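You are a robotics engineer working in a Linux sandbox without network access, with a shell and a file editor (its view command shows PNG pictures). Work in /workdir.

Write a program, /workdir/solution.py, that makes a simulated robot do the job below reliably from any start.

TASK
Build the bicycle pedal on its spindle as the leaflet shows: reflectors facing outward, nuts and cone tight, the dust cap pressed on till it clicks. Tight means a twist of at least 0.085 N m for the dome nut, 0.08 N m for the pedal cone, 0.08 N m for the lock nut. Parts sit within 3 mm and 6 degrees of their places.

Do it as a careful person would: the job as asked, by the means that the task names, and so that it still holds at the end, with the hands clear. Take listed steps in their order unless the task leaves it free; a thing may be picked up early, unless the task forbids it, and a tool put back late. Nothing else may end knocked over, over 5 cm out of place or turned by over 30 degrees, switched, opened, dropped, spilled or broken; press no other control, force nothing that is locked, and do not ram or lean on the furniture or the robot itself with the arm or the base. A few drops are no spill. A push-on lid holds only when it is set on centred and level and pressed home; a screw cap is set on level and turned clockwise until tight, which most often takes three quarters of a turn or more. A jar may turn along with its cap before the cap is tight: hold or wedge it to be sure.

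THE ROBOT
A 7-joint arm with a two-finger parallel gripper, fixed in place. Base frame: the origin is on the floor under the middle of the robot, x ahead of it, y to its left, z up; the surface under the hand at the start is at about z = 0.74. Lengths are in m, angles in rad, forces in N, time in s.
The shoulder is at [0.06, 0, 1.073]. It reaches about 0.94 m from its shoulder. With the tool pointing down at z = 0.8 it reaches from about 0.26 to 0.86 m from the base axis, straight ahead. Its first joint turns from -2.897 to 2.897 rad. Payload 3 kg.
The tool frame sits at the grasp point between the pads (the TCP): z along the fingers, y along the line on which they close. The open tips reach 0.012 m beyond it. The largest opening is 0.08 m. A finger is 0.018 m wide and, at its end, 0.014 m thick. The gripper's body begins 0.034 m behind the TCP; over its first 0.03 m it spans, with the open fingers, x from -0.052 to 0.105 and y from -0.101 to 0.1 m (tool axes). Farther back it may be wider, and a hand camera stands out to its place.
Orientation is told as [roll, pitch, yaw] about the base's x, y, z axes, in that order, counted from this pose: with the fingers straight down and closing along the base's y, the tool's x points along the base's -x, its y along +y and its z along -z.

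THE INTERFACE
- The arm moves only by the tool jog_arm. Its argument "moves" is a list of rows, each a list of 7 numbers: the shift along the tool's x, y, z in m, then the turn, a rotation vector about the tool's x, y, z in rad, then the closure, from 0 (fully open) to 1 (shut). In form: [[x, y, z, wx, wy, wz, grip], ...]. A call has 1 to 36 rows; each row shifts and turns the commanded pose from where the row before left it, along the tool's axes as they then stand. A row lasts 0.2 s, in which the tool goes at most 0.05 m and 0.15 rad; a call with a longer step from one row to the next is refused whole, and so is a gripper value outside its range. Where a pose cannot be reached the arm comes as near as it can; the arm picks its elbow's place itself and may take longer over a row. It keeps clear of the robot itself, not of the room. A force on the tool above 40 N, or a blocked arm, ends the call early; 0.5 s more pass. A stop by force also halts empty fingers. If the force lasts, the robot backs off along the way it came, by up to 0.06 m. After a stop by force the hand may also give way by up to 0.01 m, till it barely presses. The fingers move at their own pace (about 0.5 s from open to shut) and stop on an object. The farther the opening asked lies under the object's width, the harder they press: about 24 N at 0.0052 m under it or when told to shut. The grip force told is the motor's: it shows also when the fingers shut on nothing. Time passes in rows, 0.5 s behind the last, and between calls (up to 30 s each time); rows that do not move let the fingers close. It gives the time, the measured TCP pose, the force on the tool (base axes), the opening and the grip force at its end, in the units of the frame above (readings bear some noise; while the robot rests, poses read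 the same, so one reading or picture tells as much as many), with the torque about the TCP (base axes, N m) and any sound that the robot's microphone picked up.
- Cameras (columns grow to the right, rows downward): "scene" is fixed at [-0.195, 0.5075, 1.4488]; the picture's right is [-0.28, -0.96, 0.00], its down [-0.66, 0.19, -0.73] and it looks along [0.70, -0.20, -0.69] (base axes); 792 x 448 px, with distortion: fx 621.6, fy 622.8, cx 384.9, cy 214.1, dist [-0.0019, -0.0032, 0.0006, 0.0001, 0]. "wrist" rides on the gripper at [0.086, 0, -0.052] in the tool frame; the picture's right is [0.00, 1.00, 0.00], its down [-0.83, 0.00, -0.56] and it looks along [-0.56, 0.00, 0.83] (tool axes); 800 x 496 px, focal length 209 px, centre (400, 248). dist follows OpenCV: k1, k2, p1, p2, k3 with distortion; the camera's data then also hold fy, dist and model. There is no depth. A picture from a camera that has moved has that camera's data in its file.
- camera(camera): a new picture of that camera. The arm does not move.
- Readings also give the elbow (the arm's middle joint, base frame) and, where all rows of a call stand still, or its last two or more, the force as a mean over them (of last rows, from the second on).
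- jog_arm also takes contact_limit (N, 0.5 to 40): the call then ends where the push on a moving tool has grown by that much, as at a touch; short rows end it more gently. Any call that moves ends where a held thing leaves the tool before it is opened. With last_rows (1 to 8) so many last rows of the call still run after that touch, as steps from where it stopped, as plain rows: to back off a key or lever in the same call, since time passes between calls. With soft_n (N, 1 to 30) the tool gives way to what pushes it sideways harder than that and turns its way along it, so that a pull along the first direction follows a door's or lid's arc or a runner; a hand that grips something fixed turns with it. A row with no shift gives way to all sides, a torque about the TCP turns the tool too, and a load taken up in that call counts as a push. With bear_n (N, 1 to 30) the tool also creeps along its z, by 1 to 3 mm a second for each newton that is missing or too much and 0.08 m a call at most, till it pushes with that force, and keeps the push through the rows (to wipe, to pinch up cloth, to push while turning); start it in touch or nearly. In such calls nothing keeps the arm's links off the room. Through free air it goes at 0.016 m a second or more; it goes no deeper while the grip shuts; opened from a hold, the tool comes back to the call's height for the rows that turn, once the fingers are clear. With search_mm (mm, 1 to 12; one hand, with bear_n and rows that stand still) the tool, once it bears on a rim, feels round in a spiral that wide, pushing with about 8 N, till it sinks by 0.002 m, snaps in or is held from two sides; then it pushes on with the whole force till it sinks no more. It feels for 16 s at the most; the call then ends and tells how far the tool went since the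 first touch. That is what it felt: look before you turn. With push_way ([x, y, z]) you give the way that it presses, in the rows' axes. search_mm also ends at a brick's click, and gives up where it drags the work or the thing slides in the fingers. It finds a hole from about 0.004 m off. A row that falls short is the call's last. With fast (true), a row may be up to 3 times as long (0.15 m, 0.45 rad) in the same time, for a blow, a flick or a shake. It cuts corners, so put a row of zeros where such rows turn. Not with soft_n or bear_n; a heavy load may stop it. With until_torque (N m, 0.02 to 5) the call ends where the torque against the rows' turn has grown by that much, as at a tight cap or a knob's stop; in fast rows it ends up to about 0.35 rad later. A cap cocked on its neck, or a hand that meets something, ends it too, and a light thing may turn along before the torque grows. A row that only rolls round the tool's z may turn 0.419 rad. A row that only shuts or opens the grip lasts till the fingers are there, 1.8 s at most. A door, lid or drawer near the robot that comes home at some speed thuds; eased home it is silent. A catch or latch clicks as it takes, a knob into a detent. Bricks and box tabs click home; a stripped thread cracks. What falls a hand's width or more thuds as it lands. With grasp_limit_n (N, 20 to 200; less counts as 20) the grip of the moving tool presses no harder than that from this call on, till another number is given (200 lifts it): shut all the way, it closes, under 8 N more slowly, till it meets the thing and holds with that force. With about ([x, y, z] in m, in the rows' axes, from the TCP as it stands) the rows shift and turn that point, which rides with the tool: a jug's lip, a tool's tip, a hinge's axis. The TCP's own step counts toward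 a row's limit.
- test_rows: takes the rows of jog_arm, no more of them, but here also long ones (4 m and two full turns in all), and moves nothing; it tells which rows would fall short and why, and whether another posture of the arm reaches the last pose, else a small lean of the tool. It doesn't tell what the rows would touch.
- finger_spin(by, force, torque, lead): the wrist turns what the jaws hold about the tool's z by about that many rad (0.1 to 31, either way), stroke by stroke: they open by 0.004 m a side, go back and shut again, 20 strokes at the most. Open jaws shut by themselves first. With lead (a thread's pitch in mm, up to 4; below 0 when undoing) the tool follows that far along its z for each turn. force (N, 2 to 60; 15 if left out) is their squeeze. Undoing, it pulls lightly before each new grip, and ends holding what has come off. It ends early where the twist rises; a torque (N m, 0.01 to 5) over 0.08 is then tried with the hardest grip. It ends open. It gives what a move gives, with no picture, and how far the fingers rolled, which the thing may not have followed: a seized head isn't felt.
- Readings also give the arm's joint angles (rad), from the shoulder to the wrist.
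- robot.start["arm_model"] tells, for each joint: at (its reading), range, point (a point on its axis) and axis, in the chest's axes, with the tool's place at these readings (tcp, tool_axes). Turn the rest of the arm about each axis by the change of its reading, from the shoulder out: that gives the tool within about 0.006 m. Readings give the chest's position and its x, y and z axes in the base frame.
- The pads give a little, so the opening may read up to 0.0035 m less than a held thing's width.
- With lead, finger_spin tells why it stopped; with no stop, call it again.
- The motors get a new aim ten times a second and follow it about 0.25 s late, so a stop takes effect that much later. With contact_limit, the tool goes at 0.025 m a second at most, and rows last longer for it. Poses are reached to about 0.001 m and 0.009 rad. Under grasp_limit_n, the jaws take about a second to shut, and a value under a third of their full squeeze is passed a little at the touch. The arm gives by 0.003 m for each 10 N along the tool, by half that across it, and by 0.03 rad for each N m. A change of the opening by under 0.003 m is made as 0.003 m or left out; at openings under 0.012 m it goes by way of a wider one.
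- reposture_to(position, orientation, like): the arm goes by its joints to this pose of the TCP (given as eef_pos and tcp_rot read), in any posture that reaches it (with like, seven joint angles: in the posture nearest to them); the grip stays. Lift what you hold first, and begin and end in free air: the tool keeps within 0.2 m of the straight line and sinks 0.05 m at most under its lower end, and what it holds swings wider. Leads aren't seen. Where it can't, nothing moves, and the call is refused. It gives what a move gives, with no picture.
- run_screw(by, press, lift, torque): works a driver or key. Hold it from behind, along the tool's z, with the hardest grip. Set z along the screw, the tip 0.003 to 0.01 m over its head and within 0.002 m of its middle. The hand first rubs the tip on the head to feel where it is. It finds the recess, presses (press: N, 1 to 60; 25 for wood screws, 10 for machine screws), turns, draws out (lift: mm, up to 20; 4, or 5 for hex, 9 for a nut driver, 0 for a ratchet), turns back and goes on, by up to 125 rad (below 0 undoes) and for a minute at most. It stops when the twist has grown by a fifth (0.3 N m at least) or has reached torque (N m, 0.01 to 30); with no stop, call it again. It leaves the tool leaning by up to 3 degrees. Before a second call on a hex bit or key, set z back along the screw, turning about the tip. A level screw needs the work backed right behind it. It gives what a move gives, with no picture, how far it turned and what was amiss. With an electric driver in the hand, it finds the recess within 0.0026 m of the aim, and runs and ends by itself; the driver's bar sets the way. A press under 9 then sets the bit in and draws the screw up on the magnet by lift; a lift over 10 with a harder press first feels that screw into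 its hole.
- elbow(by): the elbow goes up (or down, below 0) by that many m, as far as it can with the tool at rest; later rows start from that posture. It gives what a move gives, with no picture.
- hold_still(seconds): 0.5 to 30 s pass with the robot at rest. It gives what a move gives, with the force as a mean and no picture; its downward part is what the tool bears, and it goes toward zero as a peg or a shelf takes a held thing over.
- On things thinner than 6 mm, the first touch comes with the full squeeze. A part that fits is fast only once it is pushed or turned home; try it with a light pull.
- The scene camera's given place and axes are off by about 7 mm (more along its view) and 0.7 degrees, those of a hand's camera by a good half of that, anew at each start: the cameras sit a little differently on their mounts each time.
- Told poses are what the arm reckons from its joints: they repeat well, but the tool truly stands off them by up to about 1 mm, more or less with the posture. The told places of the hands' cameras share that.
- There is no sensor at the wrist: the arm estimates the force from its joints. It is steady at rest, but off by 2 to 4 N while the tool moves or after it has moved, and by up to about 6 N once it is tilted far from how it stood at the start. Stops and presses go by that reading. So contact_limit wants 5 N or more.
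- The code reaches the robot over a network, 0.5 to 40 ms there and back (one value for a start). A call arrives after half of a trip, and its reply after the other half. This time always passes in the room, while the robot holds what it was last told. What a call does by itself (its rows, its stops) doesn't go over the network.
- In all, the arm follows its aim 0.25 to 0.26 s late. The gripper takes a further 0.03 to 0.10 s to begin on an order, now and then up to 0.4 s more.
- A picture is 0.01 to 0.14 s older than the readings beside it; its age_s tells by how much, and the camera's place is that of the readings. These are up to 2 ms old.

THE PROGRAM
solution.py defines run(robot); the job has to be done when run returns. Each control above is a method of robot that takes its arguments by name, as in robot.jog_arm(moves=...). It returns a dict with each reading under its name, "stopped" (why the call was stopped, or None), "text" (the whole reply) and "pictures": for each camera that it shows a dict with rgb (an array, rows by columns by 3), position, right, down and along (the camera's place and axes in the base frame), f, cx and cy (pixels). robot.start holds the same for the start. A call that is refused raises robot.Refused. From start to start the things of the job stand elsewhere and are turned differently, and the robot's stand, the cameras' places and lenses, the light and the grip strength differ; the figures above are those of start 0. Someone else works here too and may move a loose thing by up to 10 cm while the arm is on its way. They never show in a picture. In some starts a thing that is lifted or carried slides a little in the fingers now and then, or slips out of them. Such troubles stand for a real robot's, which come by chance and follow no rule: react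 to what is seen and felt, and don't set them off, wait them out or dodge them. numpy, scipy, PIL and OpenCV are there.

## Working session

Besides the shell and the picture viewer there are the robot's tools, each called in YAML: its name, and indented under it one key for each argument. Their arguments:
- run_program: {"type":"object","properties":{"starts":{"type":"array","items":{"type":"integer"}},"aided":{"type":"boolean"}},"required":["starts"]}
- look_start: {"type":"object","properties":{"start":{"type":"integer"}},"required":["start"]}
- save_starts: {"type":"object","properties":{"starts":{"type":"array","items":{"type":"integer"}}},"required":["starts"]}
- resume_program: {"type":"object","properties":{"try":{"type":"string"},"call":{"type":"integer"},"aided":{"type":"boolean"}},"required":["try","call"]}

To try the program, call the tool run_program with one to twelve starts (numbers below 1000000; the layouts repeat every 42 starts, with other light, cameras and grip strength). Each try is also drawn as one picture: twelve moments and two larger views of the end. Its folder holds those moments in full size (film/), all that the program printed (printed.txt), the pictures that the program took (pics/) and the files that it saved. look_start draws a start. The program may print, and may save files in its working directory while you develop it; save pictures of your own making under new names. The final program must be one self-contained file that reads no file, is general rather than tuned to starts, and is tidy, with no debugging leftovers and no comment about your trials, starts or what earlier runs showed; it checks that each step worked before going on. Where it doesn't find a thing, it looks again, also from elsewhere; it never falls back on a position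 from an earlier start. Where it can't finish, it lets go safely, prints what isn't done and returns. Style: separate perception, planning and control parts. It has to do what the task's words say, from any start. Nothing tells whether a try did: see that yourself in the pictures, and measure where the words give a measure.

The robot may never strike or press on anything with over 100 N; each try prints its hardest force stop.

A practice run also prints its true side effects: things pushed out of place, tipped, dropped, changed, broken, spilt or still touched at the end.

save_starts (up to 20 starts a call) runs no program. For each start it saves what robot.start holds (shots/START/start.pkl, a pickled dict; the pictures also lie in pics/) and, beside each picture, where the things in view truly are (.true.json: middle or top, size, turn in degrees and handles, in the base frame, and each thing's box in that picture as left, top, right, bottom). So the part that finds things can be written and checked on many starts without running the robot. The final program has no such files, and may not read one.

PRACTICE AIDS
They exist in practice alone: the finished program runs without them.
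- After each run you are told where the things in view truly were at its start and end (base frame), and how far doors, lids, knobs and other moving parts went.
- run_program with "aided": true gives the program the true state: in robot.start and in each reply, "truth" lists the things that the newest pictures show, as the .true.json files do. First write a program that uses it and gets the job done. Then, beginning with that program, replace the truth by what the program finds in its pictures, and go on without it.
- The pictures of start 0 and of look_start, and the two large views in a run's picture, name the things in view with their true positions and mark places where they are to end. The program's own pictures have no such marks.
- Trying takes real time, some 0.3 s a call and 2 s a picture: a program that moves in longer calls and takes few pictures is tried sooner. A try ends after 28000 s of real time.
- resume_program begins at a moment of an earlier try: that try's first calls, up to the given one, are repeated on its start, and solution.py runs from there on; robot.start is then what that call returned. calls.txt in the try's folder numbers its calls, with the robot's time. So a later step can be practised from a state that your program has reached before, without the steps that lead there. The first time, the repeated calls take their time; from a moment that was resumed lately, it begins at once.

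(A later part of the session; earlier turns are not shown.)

run_program:
  starts: [0,1,3,4,5,6,7,9,12,27]
  aided: true

```text
start 0: the program ran to its end; ended at 1684 s after 691 calls; force stops 1, the hardest at 40 N; side effects: none; picture: runs/029_start0/film.png
truly, at the start (base frame, m): pedal ball race middle [0.576, 0.184, 0.762], turned -47.0 degrees; pedal ball race middle [0.617, 0.233, 0.762], turned -47.0 degrees; pedal frame middle [0.304, 0.305, 0.782], turned -97.0 degrees; rubber tread middle [0.329, 0.385, 0.774], turned -30.0 degrees; pedal reflector middle [0.534, 0.32, 0.779], turned 133.0 degrees; rubber tread middle [0.261, 0.429, 0.774], turned 140.0 degrees; pedal reflector middle [0.568, 0.284, 0.779], turned -47.0 degrees; end plate middle [0.511, 0.25, 0.764], turned -47.0 degrees; dome nut middle [0.454, 0.433, 0.747], turned 7.0 degrees; dome nut middle [0.729, 0.427, 0.747], turned -67.0 degrees; pedal cone middle [0.488, 0.102, 0.745], turned -85.0 degrees; lock nut middle [0.425, 0.303, 0.744], turned -33.0 degrees; dust cap middle [0.346, 0.456, 0.757], turned 115.0 degrees; hub ball race middle [0.11, 0.647, 0.762], turned -45.0 degrees; pawl middle [0.079, 0.616, 0.757], turned -45.0 degrees; snap ring middle [0.156, 0.689, 0.762], turned -45.0 degrees
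truly, at the end (base frame, m): pedal frame middle [0.395, 0.395, 0.821], turned -46.0 degrees; rubber tread middle [0.414, 0.373, 0.816], turned -46.0 degrees; pedal reflector middle [0.367, 0.423, 0.819], turned 137.0 degrees; rubber tread middle [0.374, 0.416, 0.816], turned 137.0 degrees; end plate middle [0.395, 0.394, 0.852], turned -46.0 degrees; dome nut middle [0.375, 0.415, 0.861], turned 93.0 degrees; dome nut middle [0.414, 0.375, 0.861], turned -8.0 degrees; dust cap middle [0.395, 0.395, 0.872], turned -78.0 degrees; pedal leaflet middle [0.521, 0.645, 0.873], turned -30.0 degrees; pedal parts board middle [0.553, 0.249, 0.753], turned -47.0 degrees
Setback: the jaws closed to 0.0 mm on the dome nut.
Setback: the dome nut is not where it was.
Setback: the dust cap is not in its place.
The pedal is built.

start 1: the program ran to its end; ended at 1302 s after 562 calls; force stops 0; side effects: none; picture: runs/029_start1/film.png
truly, at the start (base frame, m): pedal ball race middle [0.398, 0.373, 0.762], turned -45.0 degrees; pedal ball race middle [0.437, 0.423, 0.762], turned -45.0 degrees; pedal frame middle [-0.06, 0.695, 0.782], turned 76.0 degrees; rubber tread middle [0.072, 0.776, 0.774], turned -134.0 degrees; pedal reflector middle [0.351, 0.507, 0.779], turned 135.0 degrees; rubber tread middle [0.139, 0.635, 0.774], turned -169.0 degrees; pedal reflector middle [0.387, 0.472, 0.779], turned -45.0 degrees; end plate middle [0.331, 0.437, 0.764], turned -45.0 degrees; dome nut middle [0.185, 0.388, 0.747], turned 60.0 degrees; dome nut middle [0.322, 0.577, 0.747], turned -33.0 degrees; pedal cone middle [0.255, 0.62, 0.745], turned 103.0 degrees; lock nut middle [0.14, 0.486, 0.744], turned 110.0 degrees; dust cap middle [0.174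, 0.516, 0.757], turned 116.0 degrees
truly, at the end (base frame, m): pedal ball race middle [0.437, 0.423, 0.762], turned -45.0 degrees; pedal frame middle [0.218, 0.572, 0.821], turned 134.0 degrees; rubber tread middle [0.238, 0.551, 0.816], turned -48.0 degrees; pedal reflector middle [0.244, 0.544, 0.819], turned -48.0 degrees; rubber tread middle [0.197, 0.592, 0.816], turned 137.0 degrees; end plate middle [0.218, 0.572, 0.852], turned -46.0 degrees; dome nut middle [0.198, 0.592, 0.861], turned 73.0 degrees; dome nut middle [0.304, 0.51, 0.746], turned 3.0 degrees; pedal cone middle [0.035, 0.561, 0.745], turned -138.0 degrees; lock nut middle [0.14, 0.486, 0.744], turned 110.0 degrees; dust cap middle [0.174, 0.516, 0.757], turned 116.0 degrees; pedal leaflet middle [0.397, 0.767, 0.873], turned -58.0 degrees; pedal parts board middle [0.373, 0.437, 0.753], turned -45.0 degrees
Setback: the reflector is not in its place.
Setback: the dome nut is not where it was.
Setback: the dome nut is not in its place.
Setback: there is no way to take the dome nut.
Setback: there is no way to take the dome nut.
Setback: there is no way to take the dome nut.
Setback: there is no way to take the dome nut.
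Setback: there is no way to take the dome nut.
Setback: there is no way to take the dome nut.
Not finished, as there were too many setbacks. Stopped at: dome nut.

start 3: the program ran to its end; ended at 420 s after 223 calls; force stops 0; side effects: none; picture: runs/029_start3/film.png
truly, at the start (base frame, m): pedal ball race middle [0.506, 0.266, 0.762], turned -48.0 degrees; pedal ball race middle [0.548, 0.314, 0.762], turned -48.0 degrees; pedal frame middle [0.208, 0.666, 0.782], turned 48.0 degrees; rubber tread middle [0.441, 0.521, 0.774], turned 16.0 degrees; pedal reflector middle [0.468, 0.403, 0.779], turned 132.0 degrees; rubber tread middle [0.32, 0.394, 0.774], turned -57.0 degrees; pedal reflector middle [0.501, 0.366, 0.779], turned -48.0 degrees; end plate middle [0.443, 0.334, 0.764], turned -48.0 degrees; dome nut middle [0.501, 0.592, 0.747], turned 159.0 degrees; dome nut middle [0.245, 0.387, 0.747], turned 67.0 degrees; pedal cone middle [0.267, 0.621, 0.745], turned -159.0 degrees; lock nut middle [0.505, 0.543, 0.744], turned -65.0 degrees; dust cap middle [0.25, 0.509, 0.757], turned 27.0 degrees
truly, at the end (base frame, m): pedal ball race middle [0.548, 0.314, 0.762], turned -48.0 degrees; pedal frame middle [0.359, 0.501, 0.821], turned 134.0 degrees; rubber tread middle [0.379, 0.479, 0.816], turned -44.0 degrees; pedal reflector middle [0.332, 0.529, 0.819], turned 135.0 degrees; rubber tread middle [0.339, 0.522, 0.816], turned 135.0 degrees; pedal reflector middle [0.501, 0.366, 0.779], turned -48.0 degrees; end plate middle [0.443, 0.334, 0.764], turned -48.0 degrees; dome nut middle [0.501, 0.592, 0.747], turned 159.0 degrees; dome nut middle [0.245, 0.387, 0.747], turned 67.0 degrees; pedal cone middle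 [0.267, 0.621, 0.745], turned -159.0 degrees; lock nut middle [0.505, 0.543, 0.744], turned -65.0 degrees; dust cap middle [0.25, 0.509, 0.757], turned 27.0 degrees; pedal parts board middle [0.485, 0.331, 0.753], turned -48.0 degrees
Setback: the reflector is not in its place.
Not finished, as the reflector is nowhere to be seen. Stopped at: reflector.

start 4: the program ran to its end; ended at 1546 s after 614 calls; force stops 1, the hardest at 41 N; side effects: none; picture: runs/029_start4/film.png
truly, at the start (base frame, m): pedal ball race middle [0.473, 0.393, 0.762], turned -46.0 degrees; pedal ball race middle [0.514, 0.442, 0.762], turned -46.0 degrees; pedal frame middle [0.178, 0.626, 0.782], turned -168.0 degrees; rubber tread middle [0.293, 0.691, 0.774], turned 101.0 degrees; pedal reflector middle [0.431, 0.528, 0.779], turned 134.0 degrees; rubber tread middle [0.241, 0.546, 0.774], turned 166.0 degrees; pedal reflector middle [0.465, 0.492, 0.779], turned -46.0 degrees; end plate middle [0.408, 0.458, 0.764], turned -46.0 degrees; dome nut middle [0.321, 0.517, 0.747], turned 113.0 degrees; dome nut middle [0.126, 0.548, 0.747], turned -58.0 degrees; pedal cone middle [0.352, 0.71, 0.745], turned -117.0 degrees; lock nut middle [0.271, 0.491, 0.744], turned 48.0 degrees; dust cap middle [0.462, 0.588, 0.757], turned 155.0 degrees; pedal parts board middle [0.451, 0.457, 0.753], turned -46.0 degrees
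truly, at the end (base frame, m): pedal frame middle [0.324, 0.607, 0.821], turned 135.0 degrees; rubber tread middle [0.345, 0.586, 0.816], turned -46.0 degrees; rubber tread middle [0.303, 0.627, 0.816], turned 135.0 degrees; pedal reflector middle [0.296, 0.634, 0.819], turned 135.0 degrees; end plate middle [0.324, 0.607, 0.852], turned -45.0 degrees; dome nut middle [0.344, 0.587, 0.861], turned 179.0 degrees; dome nut middle [0.305, 0.627, 0.861], turned -42.0 degrees; dust cap middle [0.324, 0.607, 0.872], turned -160.0 degrees; pedal parts board middle [0.451, 0.457, 0.753], turned -46.0 degrees; pedal leaflet middle [0.58, 0.761, 0.873], turned -39.0 degrees
Setback: the dust cap is not in its place.
The pedal is built.

start 5: the program ran to its end; ended at 1787 s after 727 calls; force stops 0; side effects: none; picture: runs/029_start5/film.png
truly, at the start (base frame, m): pedal ball race middle [0.387, 0.395, 0.762], turned -54.0 degrees; pedal ball race middle [0.433, 0.438, 0.762], turned -54.0 degrees; pedal frame middle [0.152, 0.633, 0.782], turned -123.0 degrees; rubber tread middle [0.186, 0.729, 0.774], turned 30.0 degrees; pedal reflector middle [0.362, 0.535, 0.779], turned 126.0 degrees; rubber tread middle [0.347, 0.627, 0.774], turned -85.0 degrees; pedal reflector middle [0.392, 0.495, 0.779], turned -54.0 degrees; end plate middle [0.33, 0.468, 0.764], turned -54.0 degrees; dome nut middle [0.316, 0.377, 0.747], turned -152.0 degrees; dome nut middle [0.209, 0.689, 0.747], turned -92.0 degrees; pedal cone middle [0.045, 0.581, 0.745], turned -76.0 degrees; lock nut middle [0.416, 0.578, 0.744], turned -73.0 degrees; dust cap middle [0.03, 0.761, 0.757], turned -51.0 degrees
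truly, at the end (base frame, m): pedal frame middle [0.218, 0.571, 0.821], turned -47.0 degrees; rubber tread middle [0.238, 0.55, 0.816], turned -48.0 degrees; pedal reflector middle [0.244, 0.543, 0.819], turned -48.0 degrees; rubber tread middle [0.198, 0.592, 0.816], turned 137.0 degrees; end plate middle [0.218, 0.571, 0.852], turned -46.0 degrees; dome nut middle [0.199, 0.592, 0.861], turned -63.0 degrees; dome nut middle [0.237, 0.551, 0.861], turned -98.0 degrees; dust cap middle [0.218, 0.571, 0.872], turned -66.0 degrees; pedal parts board middle [0.372, 0.462, 0.753], turned -54.0 degrees; pedal leaflet middle [0.437, 0.795, 0.873], turned -37.0 degrees
The pedal is built.

start 6: the program ran to its end; ended at 1489 s after 583 calls; force stops 0; side effects: none; picture: runs/029_start6/film.png
truly, at the start (base frame, m): pedal ball race middle [0.496, -0.523, 0.762], turned -135.0 degrees; pedal ball race middle [0.546, -0.562, 0.762], turned -135.0 degrees; pedal frame middle [0.829, -0.21, 0.782], turned 61.0 degrees; rubber tread middle [0.742, -0.314, 0.774], turned -110.0 degrees; pedal reflector middle [0.631, -0.478, 0.779], turned 45.0 degrees; rubber tread middle [0.708, -0.18, 0.774], turned -21.0 degrees; pedal reflector middle [0.595, -0.513, 0.779], turned -135.0 degrees; end plate middle [0.56, -0.456, 0.764], turned -135.0 degrees; dome nut middle [0.358, -0.531, 0.747], turned -114.0 degrees; dome nut middle [0.478, -0.341, 0.747], turned 38.0 degrees; pedal cone middle [0.597, -0.325, 0.745], turned 111.0 degrees; lock nut middle [0.453, -0.568, 0.744], turned -75.0 degrees; dust cap middle [0.562, -0.172, 0.757], turned 36.0 degrees; pedal parts board middle [0.56, -0.499, 0.753], turned -135.0 degrees
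truly, at the end (base frame, m): pedal frame middle [0.642, -0.36, 0.821], turned 46.0 degrees; rubber tread middle [0.622, -0.38, 0.816], turned -136.0 degrees; rubber tread middle [0.663, -0.338, 0.816], turned 46.0 degrees; pedal reflector middle [0.669, -0.331, 0.819], turned 46.0 degrees; end plate middle [0.642, -0.359, 0.852], turned -135.0 degrees; dome nut middle [0.623, -0.38, 0.861], turned -94.0 degrees; dome nut middle [0.662, -0.339, 0.861], turned 109.0 degrees; dust cap middle [0.642, -0.36, 0.872], turned 23.0 degrees; pedal parts board middle [0.56, -0.499, 0.753], turned -135.0 degrees; pedal leaflet middle [0.902, -0.512, 0.873], turned -140.0 degrees
Setback: the dust cap is not in its place.
The pedal is built.

start 7: the program ran to its end; ended at 1549 s after 1066 calls; force stops 0; side effects: none; picture: runs/029_start7/film.png
truly, at the start (base frame, m): pedal ball race middle [0.484, 0.495, 0.762], turned -53.0 degrees; pedal ball race middle [0.53, 0.538, 0.762], turned -53.0 degrees; pedal frame middle [0.194, 0.662, 0.782], turned -73.0 degrees; rubber tread middle [0.324, 0.439, 0.774], turned -112.0 degrees; pedal reflector middle [0.458, 0.634, 0.779], turned 127.0 degrees; rubber tread middle [0.352, 0.649, 0.774], turned 134.0 degrees; pedal reflector middle [0.488, 0.594, 0.779], turned -53.0 degrees; end plate middle [0.427, 0.567, 0.764], turned -53.0 degrees; dome nut middle [0.346, 0.713, 0.747], turned 126.0 degrees; dome nut middle [0.4, 0.381, 0.747], turned -122.0 degrees; pedal cone middle [0.594, 0.493, 0.745], turned -42.0 degrees; lock nut middle [0.288, 0.464, 0.744], turned -7.0 degrees; dust cap middle [0.24, 0.809, 0.757], turned 179.0 degrees; pawl middle [-0.028, 0.793, 0.757], turned -45.0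 degrees; hub ball race middle [0.004, 0.824, 0.762], turned -45.0 degrees; snap ring middle [0.05, 0.866, 0.762], turned -45.0 degrees
truly, at the end (base frame, m): pedal ball race middle [0.531, 0.539, 0.762], turned -53.0 degrees; pedal frame middle [0.288, 0.572, 0.821], turned -43.0 degrees; rubber tread middle [0.266, 0.592, 0.816], turned 139.0 degrees; pedal reflector middle [0.469, 0.472, 0.753], turned -27.0 degrees; rubber tread middle [0.309, 0.552, 0.816], turned -40.0 degrees; pedal reflector middle [0.259, 0.599, 0.819], turned 139.0 degrees; end plate middle [0.427, 0.567, 0.764], turned -53.0 degrees; dome nut middle [0.346, 0.713, 0.747], turned 126.0 degrees; dome nut middle [0.4, 0.381, 0.747], turned -122.0 degrees; pedal cone middle [0.594, 0.493, 0.745], turned -42.0 degrees; lock nut middle [0.288, 0.464, 0.744], turned -7.0 degrees; dust cap middle [-0.02, 0.68, 0.757], turned 171.0 degrees; pedal parts board middle [0.47, 0.561, 0.753], turned -53.0 degrees; pedal leaflet middle [0.536, 0.801, 0.873], turned -50.0 degrees
Setback: the part has left the fingers.
Setback: the hand does not come down to the part.
Setback: the hand does not come down to the part.
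Setback: the hand does not come down to the part.
Setback: the hand does not come down to the part.
Setback: the hand does not come down to the part.
Setback: the reflector is not in its place.
Setback: the arm does not reach its goal.
Setback: the reflector sticks 60 mm over its seat.
Setback: the reflector sticks 59 mm over its seat.
Setback: the reflector sticks 59 mm over its seat.
Setback: the reflector sticks 62 mm over its seat.
Setback: the reflector is not in its place.
Setback: the reflector is not where it was.
Not finished, as there were too many setbacks. Stopped at: reflector.

start 9: the program ran to its end; ended at 1508 s after 598 calls; force stops 2, the hardest at 50 N; side effects: none; picture: runs/029_start9/film.png
truly, at the start (base frame, m): pedal ball race middle [0.419, 0.43, 0.762], turned -59.0 degrees; pedal ball race middle [0.469, 0.469, 0.762], turned -59.0 degrees; pedal frame middle [-0.042, 0.724, 0.782], turned 36.0 degrees; rubber tread middle [0.158, 0.658, 0.774], turned 28.0 degrees; pedal reflector middle [0.407, 0.571, 0.779], turned 121.0 degrees; rubber tread middle [0.203, 0.688, 0.774], turned -16.0 degrees; pedal reflector middle [0.433, 0.528, 0.779], turned -59.0 degrees; end plate middle [0.369, 0.508, 0.764], turned -59.0 degrees; dome nut middle [0.272, 0.735, 0.747], turned 139.0 degrees; dome nut middle [0.043, 0.597, 0.747], turned 92.0 degrees; pedal cone middle [0.266, 0.378, 0.745], turned 26.0 degrees; lock nut middle [0.369, 0.357, 0.744], turned 41.0 degrees; dust cap middle [0.173, 0.43, 0.757], turned 112.0 degrees
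truly, at the end (base frame, m): pedal frame middle [0.253, 0.607, 0.821], turned -44.0 degrees; rubber tread middle [0.232, 0.627, 0.816], turned 137.0 degrees; rubber tread middle [0.274, 0.586, 0.816], turned -46.0 degrees; pedal reflector middle [0.224, 0.633, 0.819], turned 137.0 degrees; end plate middle [0.253, 0.606, 0.852], turned -44.0 degrees; dome nut middle [0.273, 0.587, 0.861], turned -139.0 degrees; dome nut middle [0.233, 0.626, 0.861], turned 106.0 degrees; dust cap middle [0.253, 0.607, 0.872], turned 113.0 degrees; pedal leaflet middle [0.429, 0.838, 0.873], turned -36.0 degrees; pedal parts board middle [0.411, 0.498, 0.753], turned -59.0 degrees
Setback: the part has left the fingers.
Setback: the arm was stopped: stopped in row 5: the force on the tool passed its limit at 50 N (the readings are from after the stop); the commanded pose is now the measured one.
Setback: the dust cap is not in its place.
The pedal is built.

start 12: the program ran to its end; ended at 1325 s after 525 calls; force stops 0; side effects: none; picture: runs/029_start12/film.png
truly, at the start (base frame, m): pedal ball race middle [0.5, 0.35, 0.762], turned -47.0 degrees; pedal ball race middle [0.541, 0.398, 0.762], turned -47.0 degrees; pedal frame middle [0.074, 0.712, 0.782], turned 58.0 degrees; rubber tread middle [0.182, 0.56, 0.774], turned -170.0 degrees; pedal reflector middle [0.46, 0.486, 0.779], turned 133.0 degrees; rubber tread middle [0.116, 0.658, 0.774], turned -91.0 degrees; pedal reflector middle [0.494, 0.45, 0.779], turned -47.0 degrees; end plate middle [0.436, 0.416, 0.764], turned -47.0 degrees; dome nut middle [0.215, 0.379, 0.747], turned -95.0 degrees; dome nut middle [0.369, 0.343, 0.747], turned -1.0 degrees; pedal cone middle [0.3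, 0.446, 0.745], turned 166.0 degrees; lock nut middle [0.257, 0.458, 0.744], turned 99.0 degrees; dust cap middle [0.247, 0.587, 0.757], turned 57.0 degrees; bell dome middle [0.776, 0.112, 0.754], turned -45.0 degrees; pedal parts board middle [0.478, 0.415, 0.753], turned -47.0 degrees
truly, at the end (base frame, m): pedal frame middle [0.324, 0.536, 0.821], turned 136.0 degrees; rubber tread middle [0.302, 0.556, 0.816], turned 138.0 degrees; rubber tread middle [0.345, 0.515, 0.816], turned -45.0 degrees; pedal reflector middle [0.294, 0.563, 0.819], turned 138.0 degrees; end plate middle [0.324, 0.536, 0.852], turned -44.0 degrees; dome nut middle [0.304, 0.556, 0.861], turned -57.0 degrees; dome nut middle [0.344, 0.517, 0.861], turned 43.0 degrees; dust cap middle [0.324, 0.536, 0.872], turned -106.0 degrees; pedal parts board middle [0.478, 0.415, 0.753], turned -47.0 degrees; pedal leaflet middle [0.474, 0.777, 0.873], turned -26.0 degrees
Setback: the dust cap is not in its place.
The pedal is built.

start 27: the program ran to its end; ended at 590 s after 369 calls; force stops 0; side effects: none; picture: runs/029_start27/film.png
truly, at the start (base frame, m): pedal ball race middle [0.573, 0.44, 0.762], turned -45.0 degrees; pedal ball race middle [0.612, 0.49, 0.762], turned -45.0 degrees; pedal frame middle [0.25, 0.784, 0.782], turned 159.0 degrees; rubber tread middle [0.427, 0.781, 0.774], turned 19.0 degrees; pedal reflector middle [0.527, 0.574, 0.779], turned 135.0 degrees; rubber tread middle [0.279, 0.646, 0.774], turned 71.0 degrees; pedal reflector middle [0.562, 0.539, 0.779], turned -45.0 degrees; end plate middle [0.506, 0.503, 0.764], turned -45.0 degrees; dome nut middle [0.456, 0.682, 0.747], turned -41.0 degrees; dome nut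 middle [0.412, 0.476, 0.747], turned -169.0 degrees; pedal cone middle [0.673, 0.631, 0.745], turned -19.0 degrees; lock nut middle [0.533, 0.386, 0.744], turned -51.0 degrees; dust cap middle [0.211, 0.56, 0.757], turned -51.0 degrees
truly, at the end (base frame, m): pedal ball race middle [0.612, 0.49, 0.762], turned -45.0 degrees; pedal frame middle [0.395, 0.606, 0.821], turned 134.0 degrees; rubber tread middle [0.375, 0.627, 0.816], turned 134.0 degrees; pedal reflector middle [0.527, 0.574, 0.779], turned 135.0 degrees; rubber tread middle [0.416, 0.584, 0.816], turned -44.0 degrees; pedal reflector middle [0.369, 0.634, 0.819], turned 134.0 degrees; end plate middle [0.506, 0.503, 0.764], turned -45.0 degrees; dome nut middle [0.456, 0.682, 0.747], turned -41.0 degrees; dome nut middle [0.412, 0.476, 0.747], turned -169.0 degrees; pedal cone middle [0.485, 0.32, 0.745], turned 62.0 degrees; lock nut middle [0.533, 0.386, 0.744], turned -51.0 degrees; dust cap middle [0.211, 0.56, 0.757], turned -51.0 degrees; pedal parts board middle [0.549, 0.503, 0.753], turned -45.0 degrees
Setback: the reflector is not in its place.
Not finished, as the reflector is nowhere to be seen. Stopped at: reflector.
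```

```bash
cd /workdir; ls; wc -l src/*.py dev.py; ls runs | tail -20
```

```text
body.py
dev.py
exp8.py
explib.py
geo.py
mk.sh
mont.py
pics
runs
shots
solution.py
src
start0
sv.py
tmp
vw.py
  321 src/a_geometry.py
   74 src/a_kit.py
  179 src/b_fitting.py
  325 src/c_search.py
  271 src/d_planning.py
  157 src/e_arm.py
  285 src/f_workshop.py
  306 src/g_job.py
   29 dev.py
 1947 total
024_start35
024_start36
024_start37
024_start6
024_start7
025_start8
026_start0
026_start27
026_start8
027_start8
029_start0
029_start1
029_start12
029_start27
029_start3
029_start4
029_start5
029_start6
029_start7
029_start9
```

```bash
cd /workdir; cat src/a_geometry.py src/a_kit.py
```

```text
"""Builds the rubber-block bicycle pedal on its spindle.

Lengths are in mm, angles in rad, and poses are 4x4 matrices in the base frame.
"""
from contextlib import suppress
from dataclasses import dataclass
from functools import cached_property, lru_cache, partial
from heapq import heapify, heappop, heappush
from itertools import islice, product

import cv2
import numpy as np
from numpy import pi
from numpy.linalg import inv, norm
from scipy.ndimage import gaussian_filter1d
from scipy.spatial.transform import Rotation


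# ======================================================================================
# Geometry
# ======================================================================================

def shift(x=0.0, y=0.0, z=0.0):
    pose = np.eye(4)
    pose[:3, 3] = x, y, z
    return pose


def turn(x=0.0, y=0.0, z=0.0):
    pose = np.eye(4)
    pose[:3, :3] = Rotation.from_rotvec([x, y, z]).as_matrix()
    return pose


def make_pose(axes, place):
    pose = shift(*place)
    pose[:3, :3] = Rotation.from_matrix(axes).as_matrix()
    return pose


def upright(x, y, z, yaw=0.0):
    return shift(x, y, z) @ turn(z=yaw)


def carry(pose, points):
    return np.asarray(points) @ pose[:3, :3].T + pose[:3, 3]


def rotvec(pose):
    return Rotation.from_matrix(pose[:3, :3]).as_rotvec()


def yaw_of(pose):
    return np.arctan2(pose[1, 0], pose[0, 0])


def tilt_of(pose):
    return np.arccos(np.clip(pose[2, 2], -1, 1))


def wrap(angle, period=2 * pi):
    return (angle + period / 2) % period - period / 2


def polygon(radius, sides, x=0.0, y=0.0, phase=0.0):
    angles = phase + np.arange(sides) * 2 * pi / sides
    return np.c_[x + radius * np.cos(angles), y + radius * np.sin(angles)]


def rectangle(x0, x1, y0, y1):
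    return np.array([[x0, y0], [x1, y0], [x1, y1], [x0, y1]], float)


class Shape:
    """A rigid model: sampled sharp edges, upright round rods, and convex solids that hide them."""

    def __init__(self):
        self.points, self.tangents, self.rods, self.solids, self.corners = [], [], [], [], []

    def line(self, start, end, count):
        start, end = np.array(start, float), np.array(end, float)
        self.points += [start + t * (end - start) for t in (np.arange(count) + 1) / (count + 1)]
        self.tangents += [(end - start) / norm(end - start)] * count
        return self

    def arc(self, radius, z, angles, x=0.0, y=0.0):
        self.points += [[x + radius * np.cos(a), y + radius * np.sin(a), z] for a in angles]
        self.tangents += [[-np.sin(a), np.cos(a), 0] for a in angles]
        return self

    def ring(self, radius, z, count, x=0.0, y=0.0):
        return self.arc(radius, z, np.arange(count) * 2 * pi / count, x, y)

    def outline(self, corners, z, spacing):
        for a, b in zip(corners, np.roll(corners, -1, 0)):
            self.line([*a, z], [*b, z], max(2, round(norm(b - a) / spacing)))
        return self

    def solid(self, corners, z0, z1, pose=np.eye(4)):
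        sides = np.roll(corners, -1, 0) - corners
        normals = np.c_[sides[:, 1], -sides[:, 0]] / norm(sides, axis=1)[:, None]
        limits = np.r_[(normals * corners).sum(1), z1, -z0]
        normals = np.r_[np.c_[normals, np.zeros(len(normals))], [[0, 0, 1], [0, 0, -1]]] @ pose[:3, :3].T
        self.solids.append((normals, limits + normals @ pose[:3, 3]))
        self.corners.append(carry(pose, [[*corner, z] for z in (z0, z1) for corner in corners]))
        return self

    def uprights(self, corners, z0, z1, count):
        for corner in corners:
            self.line([*corner, z0], [*corner, z1], count)
        return self

    def rod(self, radius, z0, z1, count, x=0.0, y=0.0):
        self.rods.append((x, y, radius, np.linspace(z0, z1, count + 2)[1:-1]))
        return self.solid(polygon(radius, 16, x, y), z0, z1)

    @cached_property
    def wireframes(self):
        """For each solid, points all along its edges."""
        frames = []
        for corners in self.corners:
            low, high = np.split(corners, 2)
            ends = zip(np.r_[low, high, low], np.r_[np.roll(low, 1, 0), np.roll(high, 1, 0), high])
            frames.append(np.concatenate([np.linspace(a, b, 2 + int(norm(b - a) / 10)) for a, b in ends]))
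        return frames

    @cached_property
    def skeleton(self):
        points = np.concatenate(self.wireframes)
        return points[np.unique(np.round(points / 3), axis=0, return_index=True)[1]]

    @cached_property
    def middle(self):
        return (self.skeleton.min(0) + self.skeleton.max(0)) / 2

    @cached_property
    def radius(self):
        return norm(self.skeleton - self.middle, axis=1).max()

    def edges(self, eye):
        """Points and tangents of all edges, with the rods' outlines as seen from eye."""
        points, tangents = [np.reshape(self.points, (-1, 3))], [np.reshape(self.tangents, (-1, 3))]
        for x, y, radius, heights in self.rods:
            way = eye[:2] - [x, y]
            half = np.arccos(min(1, radius / norm(way)))
            for angle in np.arctan2(way[1], way[0]) + np.array([-half, half]):
                foot = [x + radius * np.cos(angle), y + radius * np.sin(angle), 0]
                points.append(foot + np.outer(heights, [0, 0, 1]))
                tangents.append(np.tile([0, 0, 1.0], (len(heights), 1)))
        return np.concatenate(points), np.concatenate(tangents)

    def hides(self, points, eye, grow=-0.25):
        hidden = np.zeros(len(points), bool)
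        for normals, limits in self.solids:
            outside, rate = points @ normals.T - limits - grow, (eye - points) @ normals.T
            crossing = -outside / np.where(rate == 0, 1e-12, rate)
            enter = np.where(rate < 0, crossing, 0).max(1).clip(min=0)
            leave = np.where(rate >= 0, crossing, 1).min(1).clip(max=1)
            hidden |= enter < leave
        return hidden

    def distance(self, points):
        """A lower bound of each point's distance from the solids, below zero inside them."""
        return np.min([(points @ normals.T - limits).max(-1) for normals, limits in self.solids], axis=0)


# ---- The kit. Each part has its origin at the foot of its bore, and z up. ----

TABLE_Z = 740.0
SPINDLE_TIP = 143.0
ROD_X, ROD_TIP = 28.0, 83.0
SIDES = (-1, 1)
STAND_BASE, TRAY_BOARD = rectangle(-62, 62, -36, 36), rectangle(-62, 122, -32, 91.3)


def stand_shape():
    shape = Shape()
    base, block = STAND_BASE, rectangle(-31.4, 31.4, -20.5, 20.5)
    shape.outline(base, 0.5, 6).outline(base, 7.3, 6).solid(base, 0, 7.3)
    shape.outline(block, 28.6, 8).solid(block, 7, 28.6)
    for a in SIDES:
        for b in SIDES:
            shape.outline(polygon(5.2, 6, 49 * a, 23 * b, pi / 6), 11.6, 1.7)
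            shape.rod(2.9, 29, 40, 3, 24 * a, 15.85 * b).ring(1.45, 41.4, 8, 24 * a, 15.85 * b)
    shape.rod(8.8, 29, 36.7, 2).ring(8.8, 36.7, 16)
    shape.rod(4.5, 37, 119.1, 24).ring(4.5, 119.1, 20)
    return shape.rod(3.95, 119, 141.2, 14).ring(3.95, 141.2, 20).ring(3.0, SPINDLE_TIP, 24)


def add_plate(shape, z):
    for a in SIDES:
        shape.line([44 * a, -8, z], [44 * a, 8, z], 8).arc(15.5, z, a * np.linspace(1.02, 2.12, 8))
        for b in SIDES:
            shape.line([10 * a, 12.05 * b, z], [40 * a, 12.05 * b, z], 12)
            shape.arc(5, z, np.arctan2(b, a) + np.array([-0.45, 0, 0.45]), 39 * a, 7.05 * b)
    return shape.solid(rectangle(-44, 44, -12, 12), 0, z).solid(polygon(15.5, 16), 0, z)


def plate_shape():
    shape = add_plate(Shape(), 4).ring(12.45, 4, 36)
    return shape.ring(2.95, 4, 14, ROD_X).ring(2.95, 4, 14, -ROD_X)


def frame_shape():
    shape = add_plate(Shape(), 2.8)
    shape.rod(12, 3, 79.3, 14).ring(11.95, 82.3, 36).ring(10, 83.3, 32).ring(5.1, 79.3, 20)
    for side in SIDES:
        x = ROD_X * side
        shape.rod(2.5, 3, 72.5, 10, x).ring(2.5, 72.5, 12, x).rod(2.5, 72.5, 80.5, 5, x).ring(1.6, ROD_TIP, 12, x)
    return shape


def tread_shape():
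    slot = np.array([[15, 5.5], [11.7, 5.5], [11.7, 8.5], [7.7, 8.5]])
    block = rectangle(-12, 15, -11.95, 11.95)
    top = np.r_[block[:2], slot * [1, -1], slot[::-1], block[2:]]
    shape = Shape().outline(top, 68, 1.8).ring(3.1, 68, 20).outline(block, 0, 3)
    return shape.uprights(block, 0, 68, 14).solid(block, 0, 68)


def reflector_shape():
    back, lens = rectangle(-1.4, 1.4, -7.9, 7.9), rectangle(1.4, 4.8, -5, 5)
    shape = Shape().outline(back, 59, 1.2).outline(lens, 58.7, 1.2).outline(back, 0, 1.2).outline(lens, 0, 1.2)
    shape.uprights(back, 0, 59, 14).uprights(lens[1:3], 0, 58.7, 14)
    return shape.solid(back, 0, 59).solid(lens, 0, 58.7)


def race_shape():
    return Shape().ring(9.3, 4.1, 40).ring(4.85, 4.1, 28).ring(9.3, 0.9, 24).solid(polygon(9.3, 16), 0.9, 4.1)


def dome_shape():
    shape = Shape().ring(6.9, 0, 28).rod(7, 0, 10, 8)
    return shape.ring(6.6, 10.2, 28).solid(polygon(4.5, 8), 10, 14)


def cone_shape():
    return Shape().ring(9.9, 10, 36).ring(4.2, 10, 28).ring(9.9, 1.5, 28).rod(10, 1.5, 10, 5)


def lock_nut_shape():
    corners = polygon(8, 6)
    shape = Shape().outline(corners, 8, 1.3).ring(4.45, 8, 28).outline(corners, 0, 3)
    return shape.uprights(corners, 0, 8, 2).solid(corners, 0, 8)


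def cap_shape():
    return Shape().ring(14.9, 0, 36).ring(14.9, 31.4, 36).rod(14.9, 0, 31.4, 14)


def tray_shape():
    """The origin lies under the end plate's middle."""
    board, block = TRAY_BOARD, rectangle(-55, 35, 45.7, 83.2)
    shape = Shape().outline(board, 9.5, 6).outline(board, 0, 6).solid(board, 0, 9.5)
    return shape.outline(block, 25.7, 6).solid(block, 9.5, 25.7)


def leaflet_shape():
    """A sheet that leans on a prop. The origin is the middle of its front foot, and y points to its back."""
    shape = Shape().solid(np.array([[0, 0], [193, 0], [165, 265]]), -210, 210, turn(z=pi / 2) @ turn(x=pi / 2))
    corners = np.array([[-210, 0, 0], [210, 0, 0], [210, 165, 265], [-210, 165, 265]])
    for a, b in zip(corners, np.roll(corners, 1, 0)):
        shape.line(a, b, 30)
    return shape


TRAY, LEAFLET = tray_shape(), leaflet_shape()
WHOLE_PEDAL = Shape().solid(rectangle(-44, 44, -12, 12), 38, 129).solid(polygon(15.5, 16), 38, 149)
STAND, PLATE, FRAME, TREAD, REFLECTOR = stand_shape(), plate_shape(), frame_shape(), tread_shape(), reflector_shape()
RACE, DOME, CONE, LOCK_NUT, CAP = race_shape(), dome_shape(), cone_shape(), lock_nut_shape(), cap_shape()

# ---- The hand, in the tool frame. ----

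TIP = 12.0
PAD = np.array([[x, 0, z] for x in np.linspace(-9, 9, 10) for z in np.linspace(-6, TIP, 10)])
OPEN = 80.0
CAMERA_MOUNT = make_pose(np.array([[0, 1, 0], [-0.8275, 0, -0.5615], [-0.5615, 0, 0.8275]]).T, (86, 0, -52))
POINTING_DOWN = turn(y=pi)
SHOULDER = np.array([60.0, 0.0, 1073.0])
TWIST_MIDDLE, TWIST_SPAN = pi / 4, 2.86


def tool_pose(place, heading, lean=0.0):
    """The hand camera looks along heading, and lean swings the fingertips that way."""
    return upright(*place, heading) @ turn(y=-lean) @ POINTING_DOWN


def lean_of(up):
    """The lean at which a direction, given in the tool frame, points upward."""
    return np.arctan2(-up[0], -up[2])


def heading_of(tool):
    return np.arctan2(-tool[0, 1], tool[1, 1])


def bearing_of(place):
    return np.arctan2(place[1] - SHOULDER[1], place[0] - SHOULDER[0])


def twist_of(tool):
    """The heading counted from the arm's own direction, within the wrist's range."""
    return wrap(heading_of(tool) - bearing_of(tool[:3, 3]) - TWIST_MIDDLE) + TWIST_MIDDLE


def swivel_between(start, goal):
    """The turn about the vertical from one tool pose to another, the way round that the wrist can go."""
    return twist_of(goal) - twist_of(start) + wrap(bearing_of(goal[:3, 3]) - bearing_of(start[:3, 3]))


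@lru_cache
def hand_shape(gap):
    shape = Shape().solid(rectangle(-24, 24, -101, 101), -100, -34).solid(rectangle(-52, -28, -21, 21), -92, -53)
    for side in SIDES:
        for inner, outer, z0, z1 in ((0, 13.5, -6, TIP), (7, 20, -16, -6), (10, 26, -34, -16)):
            y0, y1 = sorted((side * (gap / 2 + inner), side * (gap / 2 + outer)))
            shape.solid(rectangle(-9, 9, y0, y1), z0, z1)
    return shape


CAMERA_HOUSING = Shape().solid(rectangle(78, 112, -16, 16), -78, -40).solid(rectangle(30, 90, -6, 6), -115, -62)


def resting(shape, *turns):
    """The poses of a shape that is turned in each of these ways and set on the ground."""
    poses = []
    for pose in turns:
        points = carry(pose, shape.skeleton)
        poses.append(shift(*-carry(pose, [0, 0, shape.middle[2]])[:2], -points[:, 2].min()) @ pose)
    return (np.eye(4), *poses)


def lying(*spins, tip=pi / 2):
    return [turn(y=tip) @ turn(z=spin) for spin in spins]


UPSIDE_DOWN = turn(y=pi)
ALL_ROUND, QUARTERS = tuple(np.arange(24) * pi / 12), tuple(np.arange(4) * pi / 2)


@dataclass(frozen=True, eq=False)
class Kind:
    """A kind of part, and how the hand holds it. Headings are the hand's, counted from the part's x."""
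    name: str
    shape: Shape
    colour: str
    period: float               # turn about its bore after which it looks the same; 0 if it is round
    bore: float                 # radius of the hole or hollow in its top
    width: float                # between the jaws
    grip_height: float          # of the TCP over its foot, when it is fitted
    headings: tuple             # with which it can be fitted
    rests: tuple                # ways in which it can rest on the table, upright first
    slant: float = 0.0          # how far the hand may lean when it is fitted
    steadiness: float = 0.03    # tilt from which it rights itself when it is let go
    spare_grips: tuple = ()     # headings and widths with which it can be moved, but not fitted

    @property
    def grips(self):
        return [(heading, self.width) for heading in self.headings] + list(self.spare_grips)

    @property
    def tall(self):
        return self.grip_height > 40


RACE_KIND = Kind("ball race", RACE, "pale brass", 0, 5, 18.6, 12.3, ALL_ROUND, resting(RACE), slant=0.15)
FRAME_KIND = Kind("frame", FRAME, "steel", pi, 10, 24, 80, tuple(np.radians([-15, 15, 165, 195])),
                  resting(FRAME, *lying(pi / 2 - 0.09, pi / 2 + 0.09, tip=1.614), UPSIDE_DOWN), steadiness=0.08,
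                  spare_grips=(*((heading + pi / 4, 24) for heading in QUARTERS), (pi / 2, 61), (-pi / 2, 61)))
TREAD_KIND = Kind("tread", TREAD, "black", 2 * pi, 0, 24, 70, (pi, 0), resting(TREAD, *lying(*QUARTERS), UPSIDE_DOWN),
                  steadiness=0.08, spare_grips=tuple((a, 24 * abs(np.cos(a)) + 27 * abs(np.sin(a))) for a in ALL_ROUND))
REFLECTOR_KIND = Kind("reflector", REFLECTOR, "orange", 2 * pi, 0, 15.8, 59, (pi, 0),
                      resting(REFLECTOR, *lying(0, pi, pi / 2)), slant=0.1)
PLATE_KIND = Kind("end plate", PLATE, "steel", pi, 13, 31, 8, (0, pi), resting(PLATE), slant=0.1)
DOME_KIND = Kind("dome nut", DOME, "brass", 0, 0, 14, 12.8, ALL_ROUND, resting(DOME, *lying(0)), steadiness=0.35)
CONE_KIND = Kind("cone", CONE, "dark steel", 0, 0, 20, 12.8, ALL_ROUND, resting(CONE, *lying(0), UPSIDE_DOWN),
                 steadiness=0.4)
LOCK_NUT_KIND = Kind("lock nut", LOCK_NUT, "steel", pi / 3, 4.8, 14, 12.8, ALL_ROUND[::4],
                     resting(LOCK_NUT, *lying(pi / 6)), steadiness=0.5, spare_grips=tuple((a, 16) for a in ALL_ROUND))
CAP_KIND = Kind("dust cap", CAP, "black", 0, 0, 30, 32, ALL_ROUND, resting(CAP, *lying(0), UPSIDE_DOWN),
                steadiness=0.3)

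LOOSE_KINDS = (FRAME_KIND, TREAD_KIND, TREAD_KIND, CAP_KIND, CONE_KIND, DOME_KIND, DOME_KIND, LOCK_NUT_KIND)
TRAY_PLACES = ((RACE_KIND, upright(91.5, 1.5, 20)), (RACE_KIND, upright(84.5, 64.5, 20)),
               (REFLECTOR_KIND, upright(13, 64.5, 10)), (REFLECTOR_KIND, upright(-33, 64.5, 10, pi)),
               (PLATE_KIND, upright(0, 0, 22)))


@dataclass(eq=False)
class Part:
    kind: Kind
    pose: np.ndarray            # as last known
    place: np.ndarray = None    # in the tray's frame, as long as it is there
    lost: bool = False
    fitted: bool = False
```

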